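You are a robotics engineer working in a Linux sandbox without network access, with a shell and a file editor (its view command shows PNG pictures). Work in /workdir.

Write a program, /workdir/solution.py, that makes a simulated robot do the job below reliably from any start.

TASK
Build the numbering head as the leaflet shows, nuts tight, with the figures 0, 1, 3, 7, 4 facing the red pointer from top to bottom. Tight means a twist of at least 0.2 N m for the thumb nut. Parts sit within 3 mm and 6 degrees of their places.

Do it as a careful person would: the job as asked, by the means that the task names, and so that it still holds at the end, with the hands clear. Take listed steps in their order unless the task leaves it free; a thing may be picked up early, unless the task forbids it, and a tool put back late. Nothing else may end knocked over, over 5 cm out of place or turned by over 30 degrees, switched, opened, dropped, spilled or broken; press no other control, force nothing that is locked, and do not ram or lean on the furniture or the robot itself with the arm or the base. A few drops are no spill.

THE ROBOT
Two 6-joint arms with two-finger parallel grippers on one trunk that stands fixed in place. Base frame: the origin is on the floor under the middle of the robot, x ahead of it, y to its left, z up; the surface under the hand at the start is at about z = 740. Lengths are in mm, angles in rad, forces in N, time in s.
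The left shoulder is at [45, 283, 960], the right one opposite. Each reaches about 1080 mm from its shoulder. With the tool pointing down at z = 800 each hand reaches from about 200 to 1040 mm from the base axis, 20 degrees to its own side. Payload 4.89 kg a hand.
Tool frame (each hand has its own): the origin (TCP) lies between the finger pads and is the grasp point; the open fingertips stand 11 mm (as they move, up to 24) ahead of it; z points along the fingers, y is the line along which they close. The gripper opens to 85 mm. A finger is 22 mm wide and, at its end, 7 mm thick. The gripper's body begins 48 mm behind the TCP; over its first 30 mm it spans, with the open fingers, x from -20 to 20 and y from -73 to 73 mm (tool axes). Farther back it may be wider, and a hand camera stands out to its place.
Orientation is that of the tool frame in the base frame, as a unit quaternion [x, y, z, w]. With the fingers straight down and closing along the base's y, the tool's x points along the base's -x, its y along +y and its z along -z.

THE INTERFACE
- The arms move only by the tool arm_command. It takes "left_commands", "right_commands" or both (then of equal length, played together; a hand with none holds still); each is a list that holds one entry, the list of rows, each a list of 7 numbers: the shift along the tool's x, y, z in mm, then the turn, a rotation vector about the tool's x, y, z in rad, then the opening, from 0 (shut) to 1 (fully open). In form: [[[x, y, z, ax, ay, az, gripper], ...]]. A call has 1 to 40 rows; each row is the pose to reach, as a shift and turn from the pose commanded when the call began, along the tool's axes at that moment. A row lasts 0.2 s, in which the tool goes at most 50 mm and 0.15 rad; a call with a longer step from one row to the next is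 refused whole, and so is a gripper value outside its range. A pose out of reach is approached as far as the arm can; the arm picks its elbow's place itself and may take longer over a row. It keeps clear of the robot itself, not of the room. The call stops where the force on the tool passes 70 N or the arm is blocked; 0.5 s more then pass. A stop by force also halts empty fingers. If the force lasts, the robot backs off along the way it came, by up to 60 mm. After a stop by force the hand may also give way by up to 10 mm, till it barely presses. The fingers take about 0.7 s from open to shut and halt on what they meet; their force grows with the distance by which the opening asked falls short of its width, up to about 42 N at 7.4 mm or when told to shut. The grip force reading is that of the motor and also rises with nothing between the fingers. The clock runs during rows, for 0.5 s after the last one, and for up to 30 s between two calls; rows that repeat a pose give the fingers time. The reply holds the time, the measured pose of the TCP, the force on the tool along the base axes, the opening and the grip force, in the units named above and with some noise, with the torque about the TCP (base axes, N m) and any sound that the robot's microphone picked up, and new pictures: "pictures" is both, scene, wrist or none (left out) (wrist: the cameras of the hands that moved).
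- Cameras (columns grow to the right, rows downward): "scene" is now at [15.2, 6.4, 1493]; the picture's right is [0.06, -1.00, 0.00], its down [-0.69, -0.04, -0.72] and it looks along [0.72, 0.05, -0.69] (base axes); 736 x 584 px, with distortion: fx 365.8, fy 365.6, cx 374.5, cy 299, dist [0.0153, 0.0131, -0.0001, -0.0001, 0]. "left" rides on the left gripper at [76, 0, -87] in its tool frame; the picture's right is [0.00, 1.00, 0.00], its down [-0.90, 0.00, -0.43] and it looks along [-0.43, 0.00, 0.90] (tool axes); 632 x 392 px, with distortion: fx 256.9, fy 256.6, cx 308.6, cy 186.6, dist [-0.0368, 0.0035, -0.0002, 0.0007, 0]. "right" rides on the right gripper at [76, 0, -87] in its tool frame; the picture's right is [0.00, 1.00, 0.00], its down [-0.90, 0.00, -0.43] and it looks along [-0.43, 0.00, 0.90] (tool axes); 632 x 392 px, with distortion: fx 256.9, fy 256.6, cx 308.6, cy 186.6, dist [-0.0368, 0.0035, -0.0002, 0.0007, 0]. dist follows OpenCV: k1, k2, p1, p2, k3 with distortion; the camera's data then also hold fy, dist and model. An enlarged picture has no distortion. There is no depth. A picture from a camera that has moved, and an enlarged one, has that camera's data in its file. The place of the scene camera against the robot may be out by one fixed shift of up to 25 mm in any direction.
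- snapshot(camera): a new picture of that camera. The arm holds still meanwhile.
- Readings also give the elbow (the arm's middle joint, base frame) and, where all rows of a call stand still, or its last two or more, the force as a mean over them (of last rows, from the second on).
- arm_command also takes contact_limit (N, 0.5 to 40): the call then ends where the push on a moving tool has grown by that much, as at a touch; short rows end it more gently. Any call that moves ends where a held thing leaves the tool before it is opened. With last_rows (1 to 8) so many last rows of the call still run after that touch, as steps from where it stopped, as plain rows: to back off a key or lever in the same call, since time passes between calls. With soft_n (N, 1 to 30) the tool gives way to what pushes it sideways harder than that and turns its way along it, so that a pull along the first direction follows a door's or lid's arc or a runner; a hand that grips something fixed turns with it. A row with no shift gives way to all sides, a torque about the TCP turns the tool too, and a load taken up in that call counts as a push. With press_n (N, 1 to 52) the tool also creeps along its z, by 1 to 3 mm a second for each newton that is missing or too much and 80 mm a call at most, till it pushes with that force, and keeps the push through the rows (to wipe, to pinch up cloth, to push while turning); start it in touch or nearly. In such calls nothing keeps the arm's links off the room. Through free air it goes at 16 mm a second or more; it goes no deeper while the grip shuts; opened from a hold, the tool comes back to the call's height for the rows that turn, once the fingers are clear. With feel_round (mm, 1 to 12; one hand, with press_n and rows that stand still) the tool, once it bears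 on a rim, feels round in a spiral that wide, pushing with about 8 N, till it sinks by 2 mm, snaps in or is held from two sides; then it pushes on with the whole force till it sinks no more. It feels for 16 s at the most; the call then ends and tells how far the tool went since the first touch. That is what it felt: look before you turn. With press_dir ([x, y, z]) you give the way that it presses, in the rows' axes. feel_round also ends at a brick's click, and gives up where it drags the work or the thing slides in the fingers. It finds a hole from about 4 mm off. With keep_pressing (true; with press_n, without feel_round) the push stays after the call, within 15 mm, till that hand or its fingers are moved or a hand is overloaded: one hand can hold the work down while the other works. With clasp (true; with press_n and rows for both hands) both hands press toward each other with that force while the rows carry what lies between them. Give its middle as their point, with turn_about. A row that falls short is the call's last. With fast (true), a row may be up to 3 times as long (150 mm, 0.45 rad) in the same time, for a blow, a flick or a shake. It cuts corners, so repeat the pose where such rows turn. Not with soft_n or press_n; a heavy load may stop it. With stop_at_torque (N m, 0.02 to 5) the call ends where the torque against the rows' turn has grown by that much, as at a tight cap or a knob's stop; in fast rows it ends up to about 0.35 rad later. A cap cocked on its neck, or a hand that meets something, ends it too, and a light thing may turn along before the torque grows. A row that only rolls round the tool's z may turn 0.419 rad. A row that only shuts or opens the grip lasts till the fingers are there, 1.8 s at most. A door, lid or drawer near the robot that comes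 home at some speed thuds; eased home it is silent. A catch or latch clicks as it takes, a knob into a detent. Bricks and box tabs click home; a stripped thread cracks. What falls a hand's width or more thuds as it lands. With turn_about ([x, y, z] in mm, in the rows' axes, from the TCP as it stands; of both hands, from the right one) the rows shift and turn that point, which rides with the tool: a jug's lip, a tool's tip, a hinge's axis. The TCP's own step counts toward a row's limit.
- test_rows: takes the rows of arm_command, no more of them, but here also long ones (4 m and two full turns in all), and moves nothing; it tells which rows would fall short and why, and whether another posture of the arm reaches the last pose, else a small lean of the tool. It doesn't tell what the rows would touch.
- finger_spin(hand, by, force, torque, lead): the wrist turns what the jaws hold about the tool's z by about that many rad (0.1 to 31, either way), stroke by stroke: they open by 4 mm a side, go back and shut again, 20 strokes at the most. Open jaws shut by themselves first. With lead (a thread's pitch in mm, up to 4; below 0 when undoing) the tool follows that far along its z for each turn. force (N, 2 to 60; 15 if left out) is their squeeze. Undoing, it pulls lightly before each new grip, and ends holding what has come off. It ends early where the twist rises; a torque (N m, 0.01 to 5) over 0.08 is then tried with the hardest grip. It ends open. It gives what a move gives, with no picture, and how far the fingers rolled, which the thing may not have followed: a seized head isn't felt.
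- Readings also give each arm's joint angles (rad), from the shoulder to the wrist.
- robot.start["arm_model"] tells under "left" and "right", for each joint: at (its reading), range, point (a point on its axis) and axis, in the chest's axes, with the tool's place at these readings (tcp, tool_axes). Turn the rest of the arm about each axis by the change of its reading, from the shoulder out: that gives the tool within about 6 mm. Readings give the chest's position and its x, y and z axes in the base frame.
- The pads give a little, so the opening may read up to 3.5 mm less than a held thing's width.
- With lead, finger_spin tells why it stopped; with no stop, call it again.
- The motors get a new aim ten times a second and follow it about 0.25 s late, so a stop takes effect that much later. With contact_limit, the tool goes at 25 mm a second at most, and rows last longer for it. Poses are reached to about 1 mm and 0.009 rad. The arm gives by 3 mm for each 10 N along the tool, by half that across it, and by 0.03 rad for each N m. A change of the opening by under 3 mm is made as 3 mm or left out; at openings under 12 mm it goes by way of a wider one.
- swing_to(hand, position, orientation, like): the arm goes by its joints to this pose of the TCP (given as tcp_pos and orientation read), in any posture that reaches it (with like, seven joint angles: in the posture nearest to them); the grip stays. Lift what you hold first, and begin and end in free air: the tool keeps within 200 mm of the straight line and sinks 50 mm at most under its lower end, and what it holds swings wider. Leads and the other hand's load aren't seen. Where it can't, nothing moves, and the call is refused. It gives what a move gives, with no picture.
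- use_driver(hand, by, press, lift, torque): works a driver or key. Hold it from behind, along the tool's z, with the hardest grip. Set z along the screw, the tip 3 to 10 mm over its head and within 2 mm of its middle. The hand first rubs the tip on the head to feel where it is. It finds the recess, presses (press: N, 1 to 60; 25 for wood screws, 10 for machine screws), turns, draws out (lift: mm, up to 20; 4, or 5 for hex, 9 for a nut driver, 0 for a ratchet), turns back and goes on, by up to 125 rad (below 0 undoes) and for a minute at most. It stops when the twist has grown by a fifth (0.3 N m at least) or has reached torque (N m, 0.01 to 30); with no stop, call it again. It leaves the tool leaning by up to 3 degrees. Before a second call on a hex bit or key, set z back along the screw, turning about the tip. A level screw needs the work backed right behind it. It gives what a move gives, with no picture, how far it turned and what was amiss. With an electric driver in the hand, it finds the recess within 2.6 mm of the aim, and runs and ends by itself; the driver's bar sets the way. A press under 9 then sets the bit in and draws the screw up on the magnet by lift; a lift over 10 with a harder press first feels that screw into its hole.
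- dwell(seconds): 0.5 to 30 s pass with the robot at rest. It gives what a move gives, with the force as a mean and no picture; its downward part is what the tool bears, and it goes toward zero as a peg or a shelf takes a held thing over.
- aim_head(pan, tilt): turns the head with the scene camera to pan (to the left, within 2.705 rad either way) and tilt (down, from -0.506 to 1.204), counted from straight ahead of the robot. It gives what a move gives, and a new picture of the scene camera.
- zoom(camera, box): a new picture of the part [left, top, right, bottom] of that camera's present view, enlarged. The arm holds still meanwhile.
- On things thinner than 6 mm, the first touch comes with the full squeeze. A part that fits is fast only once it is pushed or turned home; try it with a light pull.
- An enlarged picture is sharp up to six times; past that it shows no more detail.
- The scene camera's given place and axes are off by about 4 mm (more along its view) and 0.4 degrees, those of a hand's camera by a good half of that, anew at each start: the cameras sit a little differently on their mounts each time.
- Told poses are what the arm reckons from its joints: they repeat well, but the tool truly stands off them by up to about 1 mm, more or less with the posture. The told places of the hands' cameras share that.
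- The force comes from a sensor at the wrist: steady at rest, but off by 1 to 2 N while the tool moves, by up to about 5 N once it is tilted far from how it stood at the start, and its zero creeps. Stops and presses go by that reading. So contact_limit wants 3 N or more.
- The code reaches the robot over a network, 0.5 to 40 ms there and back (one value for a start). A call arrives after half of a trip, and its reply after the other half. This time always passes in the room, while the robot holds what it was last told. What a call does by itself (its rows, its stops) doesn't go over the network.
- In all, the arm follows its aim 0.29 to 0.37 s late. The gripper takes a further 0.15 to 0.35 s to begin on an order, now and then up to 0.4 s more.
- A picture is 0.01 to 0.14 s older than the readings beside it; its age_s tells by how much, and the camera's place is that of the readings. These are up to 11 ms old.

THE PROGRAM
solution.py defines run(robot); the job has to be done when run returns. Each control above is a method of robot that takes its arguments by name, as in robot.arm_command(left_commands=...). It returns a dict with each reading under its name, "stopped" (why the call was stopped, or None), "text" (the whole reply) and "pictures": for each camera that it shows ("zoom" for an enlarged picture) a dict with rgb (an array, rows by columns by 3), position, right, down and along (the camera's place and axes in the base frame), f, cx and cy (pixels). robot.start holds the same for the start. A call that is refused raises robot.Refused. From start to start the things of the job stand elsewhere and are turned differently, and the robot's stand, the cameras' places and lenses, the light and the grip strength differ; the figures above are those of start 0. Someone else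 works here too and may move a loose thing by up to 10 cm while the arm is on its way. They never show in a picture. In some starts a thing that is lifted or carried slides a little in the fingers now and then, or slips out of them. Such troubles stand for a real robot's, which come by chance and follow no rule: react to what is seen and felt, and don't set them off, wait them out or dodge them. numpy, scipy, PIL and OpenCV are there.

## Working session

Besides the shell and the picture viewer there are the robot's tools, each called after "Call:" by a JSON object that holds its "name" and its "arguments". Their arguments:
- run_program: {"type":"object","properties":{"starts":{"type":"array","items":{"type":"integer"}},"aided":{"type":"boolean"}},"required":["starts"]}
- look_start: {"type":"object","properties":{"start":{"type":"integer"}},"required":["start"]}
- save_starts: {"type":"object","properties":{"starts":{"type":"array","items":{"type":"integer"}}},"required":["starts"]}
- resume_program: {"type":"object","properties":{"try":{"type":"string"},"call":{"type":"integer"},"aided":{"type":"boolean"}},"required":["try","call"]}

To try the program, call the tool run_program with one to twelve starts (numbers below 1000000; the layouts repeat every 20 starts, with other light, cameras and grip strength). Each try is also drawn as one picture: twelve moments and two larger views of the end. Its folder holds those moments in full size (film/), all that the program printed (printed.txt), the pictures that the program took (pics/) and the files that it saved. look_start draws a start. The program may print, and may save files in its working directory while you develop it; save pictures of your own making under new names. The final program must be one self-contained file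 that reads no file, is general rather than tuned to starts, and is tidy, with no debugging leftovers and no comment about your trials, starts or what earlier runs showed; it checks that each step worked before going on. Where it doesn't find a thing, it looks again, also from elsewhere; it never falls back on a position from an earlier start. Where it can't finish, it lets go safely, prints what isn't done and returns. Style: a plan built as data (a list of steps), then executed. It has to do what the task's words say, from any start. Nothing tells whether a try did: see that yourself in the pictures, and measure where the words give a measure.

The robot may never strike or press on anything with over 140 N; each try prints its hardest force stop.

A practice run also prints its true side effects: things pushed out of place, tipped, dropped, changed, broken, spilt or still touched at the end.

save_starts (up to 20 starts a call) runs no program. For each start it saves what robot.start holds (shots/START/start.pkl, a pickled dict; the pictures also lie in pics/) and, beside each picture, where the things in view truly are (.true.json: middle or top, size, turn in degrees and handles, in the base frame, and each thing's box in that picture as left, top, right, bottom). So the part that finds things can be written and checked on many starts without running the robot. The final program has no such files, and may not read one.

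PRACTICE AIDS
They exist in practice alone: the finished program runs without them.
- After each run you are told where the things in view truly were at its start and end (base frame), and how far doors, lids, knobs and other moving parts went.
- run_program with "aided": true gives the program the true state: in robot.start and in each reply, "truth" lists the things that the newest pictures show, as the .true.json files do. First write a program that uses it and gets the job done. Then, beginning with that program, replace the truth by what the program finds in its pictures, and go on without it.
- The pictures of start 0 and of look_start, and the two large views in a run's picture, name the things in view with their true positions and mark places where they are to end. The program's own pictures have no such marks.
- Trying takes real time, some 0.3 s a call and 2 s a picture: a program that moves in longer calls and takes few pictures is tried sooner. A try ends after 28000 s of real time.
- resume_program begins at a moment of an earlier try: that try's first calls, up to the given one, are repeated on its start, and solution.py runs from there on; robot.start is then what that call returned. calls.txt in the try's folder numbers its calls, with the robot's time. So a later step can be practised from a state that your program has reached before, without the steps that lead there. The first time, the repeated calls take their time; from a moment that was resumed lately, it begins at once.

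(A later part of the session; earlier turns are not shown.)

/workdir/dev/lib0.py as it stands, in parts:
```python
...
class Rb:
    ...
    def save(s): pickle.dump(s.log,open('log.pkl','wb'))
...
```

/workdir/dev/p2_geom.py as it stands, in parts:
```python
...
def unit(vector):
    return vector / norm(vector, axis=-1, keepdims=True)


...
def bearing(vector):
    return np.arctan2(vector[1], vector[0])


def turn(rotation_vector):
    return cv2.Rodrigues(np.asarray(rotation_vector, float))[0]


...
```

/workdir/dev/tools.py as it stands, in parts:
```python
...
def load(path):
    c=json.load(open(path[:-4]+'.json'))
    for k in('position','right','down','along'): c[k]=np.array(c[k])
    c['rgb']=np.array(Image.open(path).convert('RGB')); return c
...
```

View /tmp/a.png

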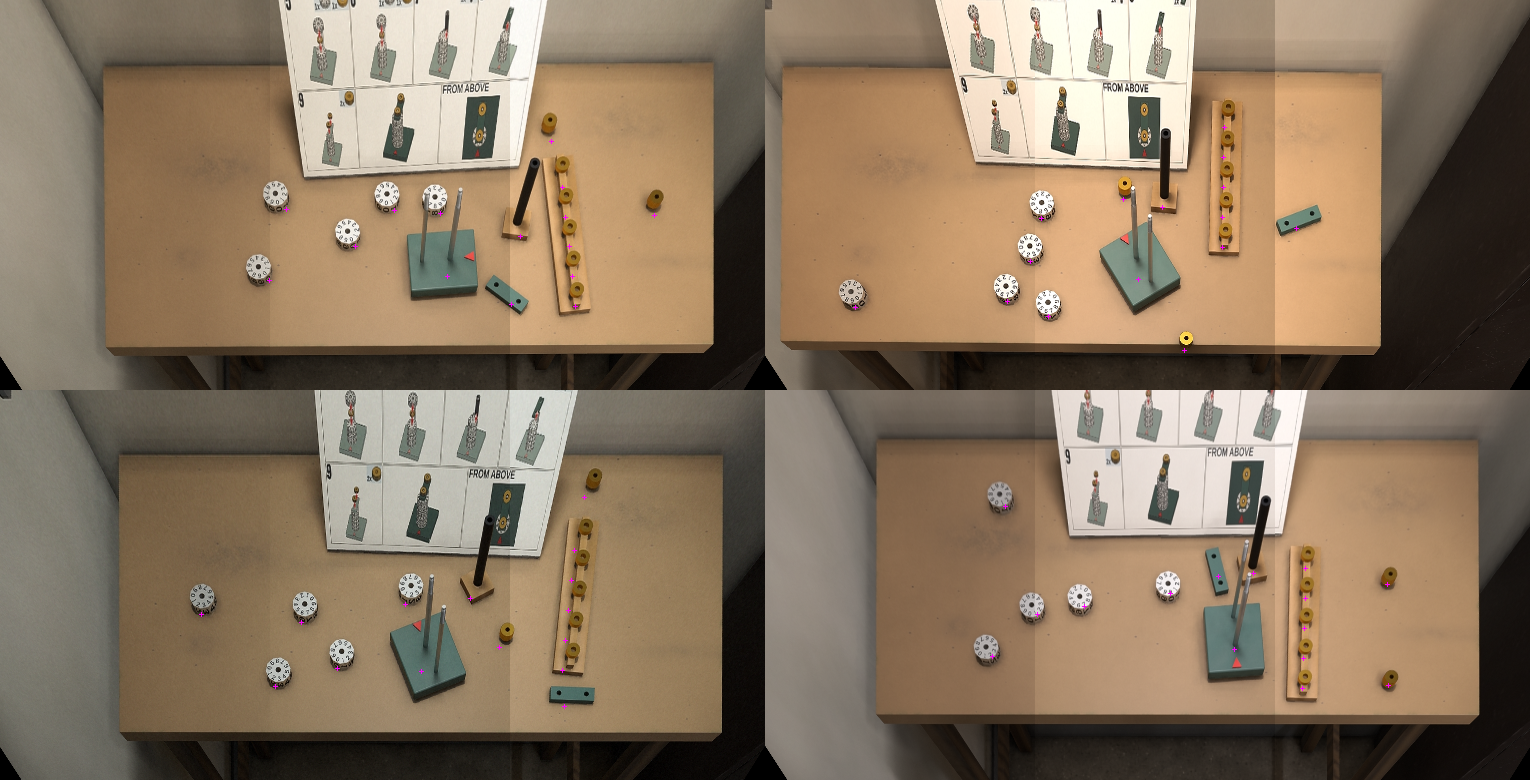

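```bash
cd /workdir
cat > dev/p3_shapes.py <<'EOF'
# ---------------------------------------------------------------- the parts

def circle(radius, count=48):
    angles = np.arange(count) * 2 * np.pi / count
    return radius * np.column_stack([np.cos(angles), np.sin(angles)])


def polygon(corners, spacing):
    """The outline through the corners, with points put in between."""
    corners = np.asarray(corners, float)
    return np.vstack([np.linspace(a, b, int(np.ceil(norm(b - a) / spacing)), endpoint=False)
                      for a, b in zip(corners, np.roll(corners, -1, axis=0))])


def rectangle(length, width, spacing):
    return polygon(np.array([[1, 1], [-1, 1], [-1, -1], [1, -1]]) * [length / 2, width / 2], spacing)


def at_height(outline, z):
    return np.column_stack([outline, np.full(len(outline), float(z))])


def sides(outline, z):
    """Middle points and directions of the pieces of a closed outline."""
    start = at_height(outline, z)
    end = np.roll(start, -1, axis=0)
    return (start + end) / 2, unit(end - start)


def uprights(xy, low, high):
    """Points and directions along a line parallel to z."""
    heights = np.arange(low + 1.5, high - 1, 3.0)
    return np.array([[*xy, z] for z in heights]).reshape(-1, 3), np.tile(UP, (len(heights), 1))


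def joined(edges):
    return tuple(np.vstack(column) for column in zip(*edges))


@dataclass(eq=False)
class Shape:
    """A prism about z, centred on its origin."""
    name: str
    outline: np.ndarray
    height: float
    width: float
    colour: str
    holes: tuple = ()
    faces: int = 0

    def edges(self, eye):
        """Points and directions of the edges that can be seen from eye."""
        found = []
        for sign in (1, -1):
            points, along = sides(self.outline, sign * self.height / 2)
            facing = np.sum((eye - points) * np.cross(along, UP), axis=1) > 0
            if sign * eye[2] > self.height / 2:
                found.append((points, along))
                found += [sides(circle(radius, 32) + [x, 0], points[0, 2]) for x, radius in self.holes]
            else:
                found.append((points[facing], along[facing]))
        for corner in self.outline[facing != np.roll(facing, 1)]:
            found.append(uprights(corner, -self.height / 2, self.height / 2))
        return joined(found)

    def corners(self):
        return np.vstack([at_height(self.outline, sign * self.height / 2) for sign in (1, -1)])


class BaseShape(Shape):
    """The plate with its pointer and posts; x runs towards the pointer."""

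    def edges(self, eye):
        top = self.height / 2
        points, along = sides(self.outline, top)
        outward = np.cross(along, UP)
        facing = np.sum((eye - points) * outward, axis=1) > 0
        core = points - FILLET * outward - UP * np.where(facing, self.height - FILLET, FILLET)[:, None]
        graze = unit(np.cross(along, eye - core))
        graze *= np.sign(np.sum(graze * (core - [0, 0, 0]), axis=1))[:, None]
        found = [(core + FILLET * graze, along), sides(polygon(POINTER, 2.0), top + 1)]
        tip = top + POST_HEIGHT
        for x, radius in POSTS.values():
            side = unit(np.cross(UP, eye - [x, 0, 0]))[:2]
            for sign in (1, -1):
                found.append(uprights([x, 0] + sign * radius * side, top + 20, tip - THREAD_LENGTH))
                found.append(uprights([x, 0] + sign * THREAD_RADIUS * side, tip - THREAD_LENGTH, tip - 1))
            found.append(sides(circle(TIP_RADIUS, 24) + [x, 0], tip))
        return joined(found)


FILLET = 2.0
POINTER = [(42.0, 0.0), (60.0, -9.0), (60.0, 9.0)]
POSTS = {"front": (13.5, 5.0), "rear": (-40.5, 4.0)}
POST_HEIGHT, THREAD_LENGTH, THREAD_RADIUS, TIP_RADIUS = 111.0, 22.0, 3.9, 3.0

BASE = BaseShape("base", rectangle(130, 110, 4.0), 18, 110, "green")
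RING = Shape("spacer ring", circle(13), 5, 26, "brass", ((0, 5.3),))
NUT = Shape("thumb nut", circle(13), 14, 26, "brass", ((0, 4.3),))
SLEEVE = Shape("distance sleeve", circle(9), 90, 18, "black", ((0, 4.5),))
CHEEK = Shape("top cheek", rectangle(86, 26, 2.5), 8, 26, "green", ((-27, 4.85), (27, 4.85)), faces=2)
DISC = Shape("figure disc", polygon(circle(24.2, 20)[1::2], 2.5), 13, 46.8, "white", ((0, 5.3),), faces=10)


@dataclass(eq=False)
class Thing:
    shape: Shape
    centre: np.ndarray
    axes: np.ndarray = field(default_factory=lambda: np.eye(3))

    @property
    def yaw(self):
        return bearing(self.axes[:, 0])

    def place(self, points):
        return np.asarray(points, float) @ self.axes.T + self.centre

    def local(self, points):
        return (points - self.centre) @ self.axes


EOF
cat > dev/p4_vision.py <<'EOF'
# ---------------------------------------------------------------- measuring in pictures

class View:
    """A camera without distortion; axes holds its right, down and along as columns."""

    def __init__(self, picture, eye=None, axes=None):
        self.rgb = picture["rgb"]
        self.eye = np.array(picture["position"] if eye is None else eye, float)
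        self.axes = camera_axes(picture) if axes is None else axes
        self.f, self.middle = picture["f"], np.array([picture["cx"], picture["cy"]])
        self.size = np.array(self.rgb.shape[1::-1])
        self.clear = np.ones(self.rgb.shape[:2], np.uint8)
        self.smooth = cv2.GaussianBlur(self.rgb.astype(np.float32), (0, 0), 1.0)

    def project(self, points):
        seen = (points - self.eye) @ self.axes
        return self.middle + self.f * seen[..., :2] / np.maximum(seen[..., 2:], 1.0)

    def box_round(self, points):
        """The zoom box that holds the points."""
        pixels = np.clip(self.project(points), 0, self.size)
        low = np.minimum(np.floor(pixels.min(axis=0)), self.size - 24)
        return [int(v) for v in (*low, *np.maximum(np.ceil(pixels.max(axis=0)), low + 24))]

    def hide(self, points):
        """Leaves out of all measuring what lies behind the convex body with these corners."""
        pixels = np.clip(self.project(points), -2e4, 2e4).astype(np.int32)
        cv2.fillConvexPoly(self.clear, cv2.convexHull(pixels), 0)

    def shows(self, pixels):
        return sample(self.clear, pixels, cv2.INTER_NEAREST) > 0

    def edge_maps(self, blur, count=8):
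        """For each of count directions, how clearly there is an edge across it."""
        image = cv2.GaussianBlur(self.smooth, (0, 0), blur)
        gx, gy = (cv2.Sobel(image, -1, dx, 1 - dx) * blur / 8 for dx in (1, 0))
        xx, xy, yy = (np.sum(a * b, axis=2) for a, b in ((gx, gx), (gx, gy), (gy, gy)))
        maps = []
        for angle in np.arange(count) * np.pi / count:
            c, s = np.cos(angle), np.sin(angle)
            across = np.maximum(c * c * xx + 2 * c * s * xy + s * s * yy, 0)
            maps.append(np.sqrt(across) * across / (xx + yy + 1e-3) / (np.sqrt(xx + yy) + 12))
        return np.where(self.clear > 0, np.array(maps), 0.15).astype(np.float32)


def camera_axes(picture):
    return Rotation.from_matrix(np.column_stack([picture[k] for k in ("right", "down", "along")])).as_matrix()


def sample(image, pixels, how=cv2.INTER_LINEAR):
    flat = pixels.reshape(-1, pixels.shape[-2], 2).astype(np.float32)
    return cv2.remap(image, flat, None, how).reshape(pixels.shape[:-1] + image.shape[2:])


def seen_edges(view, thing):
    """The thing's edge points in space, their pixels and the edge normals in the picture."""
    points, along = thing.shape.edges(thing.local(view.eye))
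    pixels = view.project(thing.place(points))
    tangent = unit(view.project(thing.place(points + 0.1 * along)) - pixels + 1e-9)
    return thing.place(points), pixels, tangent[:, ::-1] * [1, -1]


def search(view, guesses, span, plane=None, keep=4):
    """Slides each guess by up to span in a plane; returns those that lie best on edges."""
    plane = np.eye(3)[:2] if plane is None else plane
    pixel = norm(guesses[0].centre - view.eye) / view.f
    step = max(span / 20, 2.5 * pixel)
    maps = view.edge_maps(0.7 * step / pixel)
    ticks = np.arange(-np.ceil(span / step), np.ceil(span / step) + 1) * step
    shifts = np.stack(np.meshgrid(ticks, ticks), axis=-1) @ plane
    peaks = []
    for guess in guesses:
        points, _, normals = seen_edges(view, guess)
        way = np.round(np.arctan2(normals[:, 1], normals[:, 0]) / np.pi * len(maps)).astype(int) % len(maps)
        pixels = np.round(view.project(points + shifts[:, :, None])).astype(int)
        inside = np.all((pixels >= 0) & (pixels < view.size), axis=-1)
        pixels[~inside] = 0
        score = np.where(inside, maps[way, pixels[..., 1], pixels[..., 0]], 0.15).mean(axis=-1)
        for i, j in zip(*np.nonzero(score >= cv2.dilate(score, np.ones((3, 3))))):
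            peaks.append((score[i, j], Thing(guess.shape, guess.centre + shifts[i, j], guess.axes)))
    return [thing for _, thing in sorted(peaks, key=lambda peak: -peak[0])[:keep]], step / pixel


def edge_offsets(view, pixels, normals, window):
    """How far along each normal the nearest clear edge lies, and how clear it is."""
    offsets = np.arange(-window - 1.5, window + 1.6, 0.5)
    line = pixels[:, None] + offsets[:, None] * normals[:, None]
    aside = normals[:, None, ::-1] * [1, -1]
    profile = sum(sample(view.smooth, line + k * aside) for k in (-2, 0, 2)) / 3
    slope = norm(profile[:, 2:] - profile[:, :-2], axis=-1)
    before, here, after = slope[:, :-2], slope[:, 1:-1], slope[:, 2:]
    offsets = offsets[2:-2]
    clearness = np.where((here >= before) & (here > after), here ** 2 / (here ** 2 + 16), 0)
    best = np.argmax(clearness * here ** 0.3 * np.exp(-(offsets / window) ** 2), axis=1)
    before, here, after, clearness = (a[np.arange(len(best)), best] for a in (before, here, after, clearness))
    between = np.clip(0.5 * (before - after) / np.minimum(before - 2 * here + after, -1e-6), -0.5, 0.5)
    return offsets[best] + 0.5 * between, clearness


def refine(view, guess, slack, frame, window):
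    """Fits a thing to the picture's edges; returns it and the share of its edges that agree.

    slack tells how far it may be expected to shift along and turn about the frame's axes.
    """
    thing, state = guess, np.zeros(6)
    for window in np.geomspace(max(window, 4.0), 2.0, 7):
        points, pixels, normals = seen_edges(view, thing)
        shown = view.shows(pixels + 3 * normals) & view.shows(pixels - 3 * normals)
        if shown.sum() < max(20, 0.25 * len(shown)):
            return thing, 0.0
        points, pixels, normals = points[shown], pixels[shown], normals[shown]
        offsets, clearness = edge_offsets(view, pixels, normals, window)
        moves = [*frame.T, *(np.cross(axis, points - thing.centre) for axis in frame.T)]
        slopes = np.column_stack([np.sum((view.project(points + 1e-3 * move) - pixels) * normals, axis=1)
                                  for move in moves]) * 1e3
        change = np.zeros(6)
        for _ in range(4):
            weight = clearness / (1 + ((offsets - slopes @ change) / (0.4 * window)) ** 2) ** 2
            weighted = slopes.T * weight * 2 / window
            change = np.linalg.solve(weighted @ slopes + np.diag(slack ** -2.0),
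                                     weighted @ offsets - state / slack ** 2)
        state += change
        thing = Thing(guess.shape, guess.centre + frame @ state[:3], turn(frame @ state[3:]) @ guess.axes)
    return thing, float(np.mean(clearness * np.exp(-((offsets - slopes @ change) / 1.2) ** 2)))


def measure(view, guesses, span, slack, frame=np.eye(3), plane=None):
    """The best fit near any of the guesses, and the share of its edges that agree."""
    starts, window = search(view, guesses, span, plane)
    fits = [refine(view, start, np.array(slack, float), frame, 2 * window) for start in starts]
    return max(fits, key=lambda fit: fit[1])


EOF
cat > build.sh <<'EOF'
#!/bin/bash
cd /workdir; cat dev/p[0-9]*.py > dev/sol.py
EOF
chmod +x build.sh; ./build.sh
cat > dev/dbg.py <<'EOF'
import sys; sys.path.insert(0,'/workdir/dev')
from tools import *
import sol
from sol import *
def overlay(view,things,scale=1,text=''):
    im=view.rgb.copy(); im[view.clear==0]=(im[view.clear==0]*0.7+np.array([0,0,70])).astype(np.uint8)
    im=cv2.resize(im,None,fx=scale,fy=scale,interpolation=cv2.INTER_CUBIC)
    for t in things:
        _,px,_=seen_edges(view,t)
        for p in px: cv2.circle(im,tuple(np.round(((p+.5)*scale-.5)*16).astype(int).clip(-1e6,1e6).astype(int)),12,(255,0,255),-1,cv2.LINE_AA,4)
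    cv2.putText(im,text,(3,14),0,0.5,(255,255,0),1)
    return im
def sheet(ims,cols,out='/tmp/a.png',sc=1):
    h=max(i.shape[0] for i in ims); w=max(i.shape[1] for i in ims)
    S=np.zeros((h*((len(ims)+cols-1)//cols),w*cols,3),np.uint8)
    for k,i in enumerate(ims): S[k//cols*h:k//cols*h+i.shape[0],k%cols*w:k%cols*w+i.shape[1]]=i
    if sc!=1: S=cv2.resize(S,None,fx=sc,fy=sc,interpolation=cv2.INTER_AREA)
    Image.fromarray(S).save(out)
def desc(t): return '%s c=%s yaw=%.2f axis=%s'%(t.shape.name,t.centre.round(2),np.degrees(t.yaw),np.degrees(t.axes[:2,2]).round(2))
EOF
cat > /tmp/m.py <<'EOF'
import sys,time; sys.path.insert(0,'/workdir/dev')
from dbg import *
d='/workdir/runs/003_start0/pics/'
ims=[]
def yw(a): return turn([0,0,np.radians(a)])
tests=[(n,BASE,(748,-120,749),[-172+k for k in(-4,0,4)],(9,9,5,.01,.01,.1)) for n in('004','008','011','016','019')]+[('023',RING,(819,-249,758.5),[0],(9,9,5,.01,.01,.01)),('026',NUT,(654,-322,747),[0],(9,9,5,.01,.01,.01)),('028',CHEEK,(638,104,744),range(45,85,5),(9,9,5,.01,.01,.1)),('031',SLEEVE,(863,-26,795),[0],(9,9,5,.01,.01,.01)),('035',DISC,(658,210,746.5),range(0,36,6),(9,9,5,.01,.01,.1)),('037',DISC,(772,165,746.5),range(0,36,6),(9,9,5,.01,.01,.1))]
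for n,sh,c,ys,sl in tests:
    v=View(load(d+n+'_zoom.png')); t0=time.time()
    t,q=measure(v,[Thing(sh,np.array(c)+[5.,-4,0],yw(a)) for a in ys],12,sl)
    print(n,desc(t),'q=%.2f'%q,'%.2fs'%(time.time()-t0), t.place([[13.5,0,120]]) if sh is BASE else '')
    ims.append(overlay(v,[t]))
sheet([ims[i] for i in(0,1,2,5,6,7,8,9)],3,sc=0.85)
EOF
python3 /tmp/m.py
```

```text
004 base c=[ 747.79 -120.92  748.17] yaw=-172.19 axis=[-0.11  0.04] q=0.83 0.20s [[ 734.18 -122.68  868.14]]
008 base c=[ 748.41 -120.81  748.71] yaw=-172.37 axis=[-0.25  0.09] q=0.80 0.15s [[ 734.49 -122.42  868.66]]
011 base c=[ 748.66 -119.81  748.66] yaw=-172.41 axis=[-0.29  0.07] q=0.68 0.15s [[ 734.68 -121.46  868.59]]
016 base c=[ 746.92 -120.89  748.55] yaw=-172.14 axis=[-0.2   0.09] q=0.72 0.13s [[ 733.14 -122.54  868.5 ]]
019 base c=[ 746.51 -120.51  749.04] yaw=-172.25 axis=[-0.2   0.35] q=0.72 0.13s [[ 732.71 -121.59  869.01]]
023 spacer ring c=[ 818.33 -250.38  758.9 ] yaw=0.00 axis=[-0.27  0.09] q=0.79 0.10s 
026 thumb nut c=[ 653.7  -322.93  746.74] yaw=-0.00 axis=[-0.03  0.09] q=0.74 0.11s 
028 top cheek c=[637.47 102.66 743.3 ] yaw=65.26 axis=[ 0.13 -0.52] q=0.82 0.29s 
031 distance sleeve c=[863.22 -27.41 794.26] yaw=0.02 axis=[-0.34  0.08] q=0.85 0.10s 
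035 figure disc c=[656.92 209.6  746.8 ] yaw=13.04 axis=[0.13 0.08] q=0.88 0.19s 
037 figure disc c=[770.51 164.47 746.72] yaw=18.40 axis=[0.08 0.02] q=0.85 0.18s 
```

View /tmp/a.png

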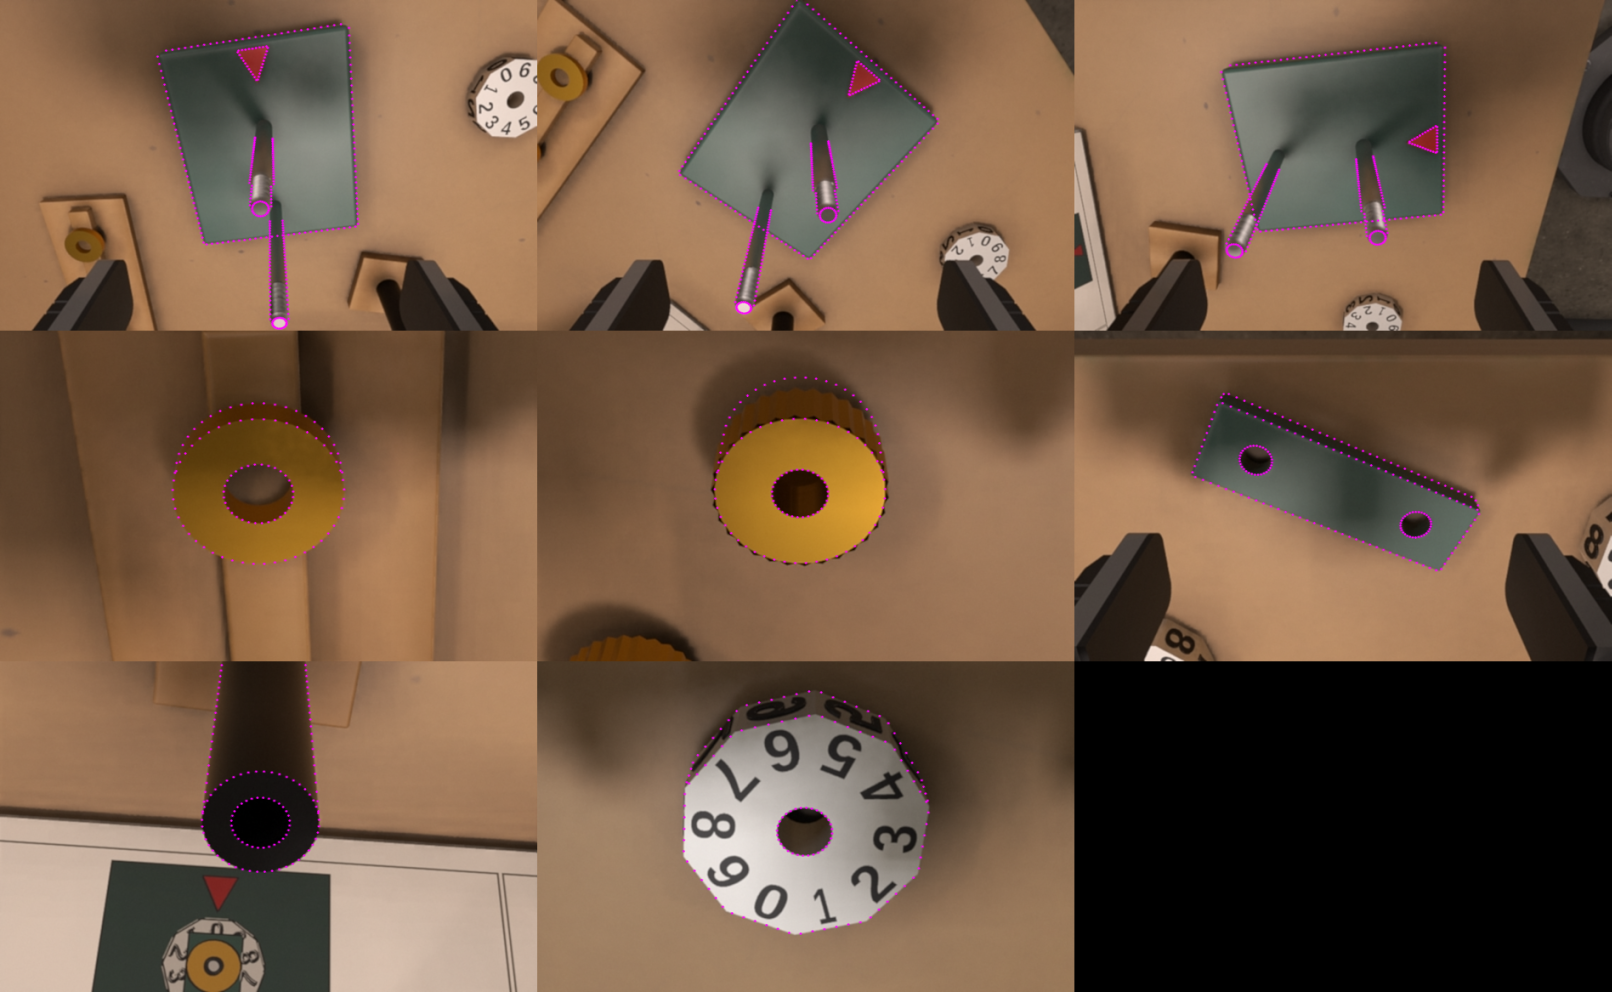

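```bash
cd /workdir && ls && cat dev/p1_head.py dev/p2_geom.py dev/p3_shapes.py dev/p4_vision.py
```

```text
build.sh
cam.py
dev
lay.py
pics
runs
sheet.py
shots
solution.py
start0
"""Builds the numbering head: five rings and figure discs, sleeve, cheek, two nuts.

Things are first found with the head camera, then measured with a hand camera by
fitting their known outlines to the picture.  A tool pose is [x, y, z, yaw, tilt]:
yaw turns about the vertical, tilt about the line along which the fingers close.
Lengths are in mm, angles in rad.
"""
from dataclasses import dataclass, field

import cv2
import numpy as np
from scipy.spatial.transform import Rotation

# ---------------------------------------------------------------- geometry

UP = np.array([0.0, 0.0, 1.0])
norm = np.linalg.norm


class Trouble(Exception):
    """A step did not go as planned; the table has to be looked at again."""


def unit(vector):
    return vector / norm(vector, axis=-1, keepdims=True)


def wrap(angle):
    return (angle + np.pi) % (2 * np.pi) - np.pi


def heading(angle):
    return np.array([np.cos(angle), np.sin(angle), 0.0])


def bearing(vector):
    return np.arctan2(vector[1], vector[0])


def turn(rotation_vector):
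    return cv2.Rodrigues(np.asarray(rotation_vector, float))[0]


def tool_axes(pose):
    """The tool's axes as columns; with tilt > 0 the fingers lean away from the camera."""
    ahead = heading(pose[3])
    along = np.sin(pose[4]) * ahead - np.cos(pose[4]) * UP
    across = -np.cos(pose[4]) * ahead - np.sin(pose[4]) * UP
    return np.column_stack([across, heading(pose[3] + np.pi / 2), along])


def shifted(pose, shift):
    return np.concatenate([pose[:3] + shift, pose[3:]])


# ---------------------------------------------------------------- the parts

def circle(radius, count=48):
    angles = np.arange(count) * 2 * np.pi / count
    return radius * np.column_stack([np.cos(angles), np.sin(angles)])


def polygon(corners, spacing):
    """The outline through the corners, with points put in between."""
    corners = np.asarray(corners, float)
    return np.vstack([np.linspace(a, b, int(np.ceil(norm(b - a) / spacing)), endpoint=False)
                      for a, b in zip(corners, np.roll(corners, -1, axis=0))])


def rectangle(length, width, spacing):
    return polygon(np.array([[1, 1], [-1, 1], [-1, -1], [1, -1]]) * [length / 2, width / 2], spacing)


def at_height(outline, z):
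    return np.column_stack([outline, np.full(len(outline), float(z))])


def sides(outline, z):
    """Middle points and directions of the pieces of a closed outline."""
    start = at_height(outline, z)
    end = np.roll(start, -1, axis=0)
    return (start + end) / 2, unit(end - start)


def uprights(xy, low, high):
    """Points and directions along a line parallel to z."""
    heights = np.arange(low + 1.5, high - 1, 3.0)
    return np.array([[*xy, z] for z in heights]).reshape(-1, 3), np.tile(UP, (len(heights), 1))


def joined(edges):
    return tuple(np.vstack(column) for column in zip(*edges))


@dataclass(eq=False)
class Shape:
    """A prism about z, centred on its origin."""
    name: str
    outline: np.ndarray
    height: float
    width: float
    colour: str
    holes: tuple = ()
    faces: int = 0

    def edges(self, eye):
        """Points and directions of the edges that can be seen from eye."""
        found = []
        for sign in (1, -1):
            points, along = sides(self.outline, sign * self.height / 2)
            facing = np.sum((eye - points) * np.cross(along, UP), axis=1) > 0
            if sign * eye[2] > self.height / 2:
                found.append((points, along))
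                found += [sides(circle(radius, 32) + [x, 0], points[0, 2]) for x, radius in self.holes]
            else:
                found.append((points[facing], along[facing]))
        for corner in self.outline[facing != np.roll(facing, 1)]:
            found.append(uprights(corner, -self.height / 2, self.height / 2))
        return joined(found)

    def corners(self):
        return np.vstack([at_height(self.outline, sign * self.height / 2) for sign in (1, -1)])


class BaseShape(Shape):
    """The plate with its pointer and posts; x runs towards the pointer."""

    def edges(self, eye):
        top = self.height / 2
        points, along = sides(self.outline, top)
        outward = np.cross(along, UP)
        facing = np.sum((eye - points) * outward, axis=1) > 0
        core = points - FILLET * outward - UP * np.where(facing, self.height - FILLET, FILLET)[:, None]
        graze = unit(np.cross(along, eye - core))
        graze *= np.sign(np.sum(graze * (core - [0, 0, 0]), axis=1))[:, None]
        found = [(core + FILLET * graze, along), sides(polygon(POINTER, 2.0), top + 1)]
        tip = top + POST_HEIGHT
        for x, radius in POSTS.values():
            side = unit(np.cross(UP, eye - [x, 0, 0]))[:2]
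            for sign in (1, -1):
                found.append(uprights([x, 0] + sign * radius * side, top + 20, tip - THREAD_LENGTH))
                found.append(uprights([x, 0] + sign * THREAD_RADIUS * side, tip - THREAD_LENGTH, tip - 1))
            found.append(sides(circle(TIP_RADIUS, 24) + [x, 0], tip))
        return joined(found)


FILLET = 2.0
POINTER = [(42.0, 0.0), (60.0, -9.0), (60.0, 9.0)]
POSTS = {"front": (13.5, 5.0), "rear": (-40.5, 4.0)}
POST_HEIGHT, THREAD_LENGTH, THREAD_RADIUS, TIP_RADIUS = 111.0, 22.0, 3.9, 3.0

BASE = BaseShape("base", rectangle(130, 110, 4.0), 18, 110, "green")
RING = Shape("spacer ring", circle(13), 5, 26, "brass", ((0, 5.3),))
NUT = Shape("thumb nut", circle(13), 14, 26, "brass", ((0, 4.3),))
SLEEVE = Shape("distance sleeve", circle(9), 90, 18, "black", ((0, 4.5),))
CHEEK = Shape("top cheek", rectangle(86, 26, 2.5), 8, 26, "green", ((-27, 4.85), (27, 4.85)), faces=2)
DISC = Shape("figure disc", polygon(circle(24.2, 20)[1::2], 2.5), 13, 46.8, "white", ((0, 5.3),), faces=10)


@dataclass(eq=False)
class Thing:
    shape: Shape
    centre: np.ndarray
    axes: np.ndarray = field(default_factory=lambda: np.eye(3))

    @property
    def yaw(self):
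        return bearing(self.axes[:, 0])

    def place(self, points):
        return np.asarray(points, float) @ self.axes.T + self.centre

    def local(self, points):
        return (points - self.centre) @ self.axes


# ---------------------------------------------------------------- measuring in pictures

class View:
    """A camera without distortion; axes holds its right, down and along as columns."""

    def __init__(self, picture, eye=None, axes=None):
        self.rgb = picture["rgb"]
        self.eye = np.array(picture["position"] if eye is None else eye, float)
        self.axes = camera_axes(picture) if axes is None else axes
        self.f, self.middle = picture["f"], np.array([picture["cx"], picture["cy"]])
        self.size = np.array(self.rgb.shape[1::-1])
        self.clear = np.ones(self.rgb.shape[:2], np.uint8)
        self.smooth = cv2.GaussianBlur(self.rgb.astype(np.float32), (0, 0), 1.0)

    def project(self, points):
        seen = (points - self.eye) @ self.axes
        return self.middle + self.f * seen[..., :2] / np.maximum(seen[..., 2:], 1.0)

    def box_round(self, points):
        """The zoom box that holds the points."""
        pixels = np.clip(self.project(points), 0, self.size)
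        low = np.minimum(np.floor(pixels.min(axis=0)), self.size - 24)
        return [int(v) for v in (*low, *np.maximum(np.ceil(pixels.max(axis=0)), low + 24))]

    def hide(self, points):
        """Leaves out of all measuring what lies behind the convex body with these corners."""
        pixels = np.clip(self.project(points), -2e4, 2e4).astype(np.int32)
        cv2.fillConvexPoly(self.clear, cv2.convexHull(pixels), 0)

    def shows(self, pixels):
        return sample(self.clear, pixels, cv2.INTER_NEAREST) > 0

    def edge_maps(self, blur, count=8):
        """For each of count directions, how clearly there is an edge across it."""
        image = cv2.GaussianBlur(self.smooth, (0, 0), blur)
        gx, gy = (cv2.Sobel(image, -1, dx, 1 - dx) * blur / 8 for dx in (1, 0))
        xx, xy, yy = (np.sum(a * b, axis=2) for a, b in ((gx, gx), (gx, gy), (gy, gy)))
        maps = []
        for angle in np.arange(count) * np.pi / count:
            c, s = np.cos(angle), np.sin(angle)
            across = np.maximum(c * c * xx + 2 * c * s * xy + s * s * yy, 0)
            maps.append(np.sqrt(across) * across / (xx + yy + 1e-3) / (np.sqrt(xx + yy) + 12))
        return np.where(self.clear > 0, np.array(maps), 0.15).astype(np.float32)


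def camera_axes(picture):
    return Rotation.from_matrix(np.column_stack([picture[k] for k in ("right", "down", "along")])).as_matrix()


def sample(image, pixels, how=cv2.INTER_LINEAR):
    flat = pixels.reshape(-1, pixels.shape[-2], 2).astype(np.float32)
    return cv2.remap(image, flat, None, how).reshape(pixels.shape[:-1] + image.shape[2:])


def seen_edges(view, thing):
    """The thing's edge points in space, their pixels and the edge normals in the picture."""
    points, along = thing.shape.edges(thing.local(view.eye))
    pixels = view.project(thing.place(points))
    tangent = unit(view.project(thing.place(points + 0.1 * along)) - pixels + 1e-9)
    return thing.place(points), pixels, tangent[:, ::-1] * [1, -1]


def search(view, guesses, span, plane=None, keep=4):
    """Slides each guess by up to span in a plane; returns those that lie best on edges."""
    plane = np.eye(3)[:2] if plane is None else plane
    pixel = norm(guesses[0].centre - view.eye) / view.f
    step = max(span / 20, 2.5 * pixel)
    maps = view.edge_maps(0.7 * step / pixel)
    ticks = np.arange(-np.ceil(span / step), np.ceil(span / step) + 1) * step
    shifts = np.stack(np.meshgrid(ticks, ticks), axis=-1) @ plane
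    peaks = []
    for guess in guesses:
        points, _, normals = seen_edges(view, guess)
        way = np.round(np.arctan2(normals[:, 1], normals[:, 0]) / np.pi * len(maps)).astype(int) % len(maps)
        pixels = np.round(view.project(points + shifts[:, :, None])).astype(int)
        inside = np.all((pixels >= 0) & (pixels < view.size), axis=-1)
        pixels[~inside] = 0
        score = np.where(inside, maps[way, pixels[..., 1], pixels[..., 0]], 0.15).mean(axis=-1)
        for i, j in zip(*np.nonzero(score >= cv2.dilate(score, np.ones((3, 3))))):
            peaks.append((score[i, j], Thing(guess.shape, guess.centre + shifts[i, j], guess.axes)))
    return [thing for _, thing in sorted(peaks, key=lambda peak: -peak[0])[:keep]], step / pixel


def edge_offsets(view, pixels, normals, window):
    """How far along each normal the nearest clear edge lies, and how clear it is."""
    offsets = np.arange(-window - 1.5, window + 1.6, 0.5)
    line = pixels[:, None] + offsets[:, None] * normals[:, None]
    aside = normals[:, None, ::-1] * [1, -1]
    profile = sum(sample(view.smooth, line + k * aside) for k in (-2, 0, 2)) / 3
    slope = norm(profile[:, 2:] - profile[:, :-2], axis=-1)
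    before, here, after = slope[:, :-2], slope[:, 1:-1], slope[:, 2:]
    offsets = offsets[2:-2]
    clearness = np.where((here >= before) & (here > after), here ** 2 / (here ** 2 + 16), 0)
    best = np.argmax(clearness * here ** 0.3 * np.exp(-(offsets / window) ** 2), axis=1)
    before, here, after, clearness = (a[np.arange(len(best)), best] for a in (before, here, after, clearness))
    between = np.clip(0.5 * (before - after) / np.minimum(before - 2 * here + after, -1e-6), -0.5, 0.5)
    return offsets[best] + 0.5 * between, clearness


def refine(view, guess, slack, frame, window):
    """Fits a thing to the picture's edges; returns it and the share of its edges that agree.

    slack tells how far it may be expected to shift along and turn about the frame's axes.
    """
    thing, state = guess, np.zeros(6)
    for window in np.geomspace(max(window, 4.0), 2.0, 7):
        points, pixels, normals = seen_edges(view, thing)
        shown = view.shows(pixels + 3 * normals) & view.shows(pixels - 3 * normals)
        if shown.sum() < max(20, 0.25 * len(shown)):
            return thing, 0.0
        points, pixels, normals = points[shown], pixels[shown], normals[shown]
        offsets, clearness = edge_offsets(view, pixels, normals, window)
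        moves = [*frame.T, *(np.cross(axis, points - thing.centre) for axis in frame.T)]
        slopes = np.column_stack([np.sum((view.project(points + 1e-3 * move) - pixels) * normals, axis=1)
                                  for move in moves]) * 1e3
        change = np.zeros(6)
        for _ in range(4):
            weight = clearness / (1 + ((offsets - slopes @ change) / (0.4 * window)) ** 2) ** 2
            weighted = slopes.T * weight * 2 / window
            change = np.linalg.solve(weighted @ slopes + np.diag(slack ** -2.0),
                                     weighted @ offsets - state / slack ** 2)
        state += change
        thing = Thing(guess.shape, guess.centre + frame @ state[:3], turn(frame @ state[3:]) @ guess.axes)
    return thing, float(np.mean(clearness * np.exp(-((offsets - slopes @ change) / 1.2) ** 2)))


def measure(view, guesses, span, slack, frame=np.eye(3), plane=None):
    """The best fit near any of the guesses, and the share of its edges that agree."""
    starts, window = search(view, guesses, span, plane)
    fits = [refine(view, start, np.array(slack, float), frame, 2 * window) for start in starts]
    return max(fits, key=lambda fit: fit[1])
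```

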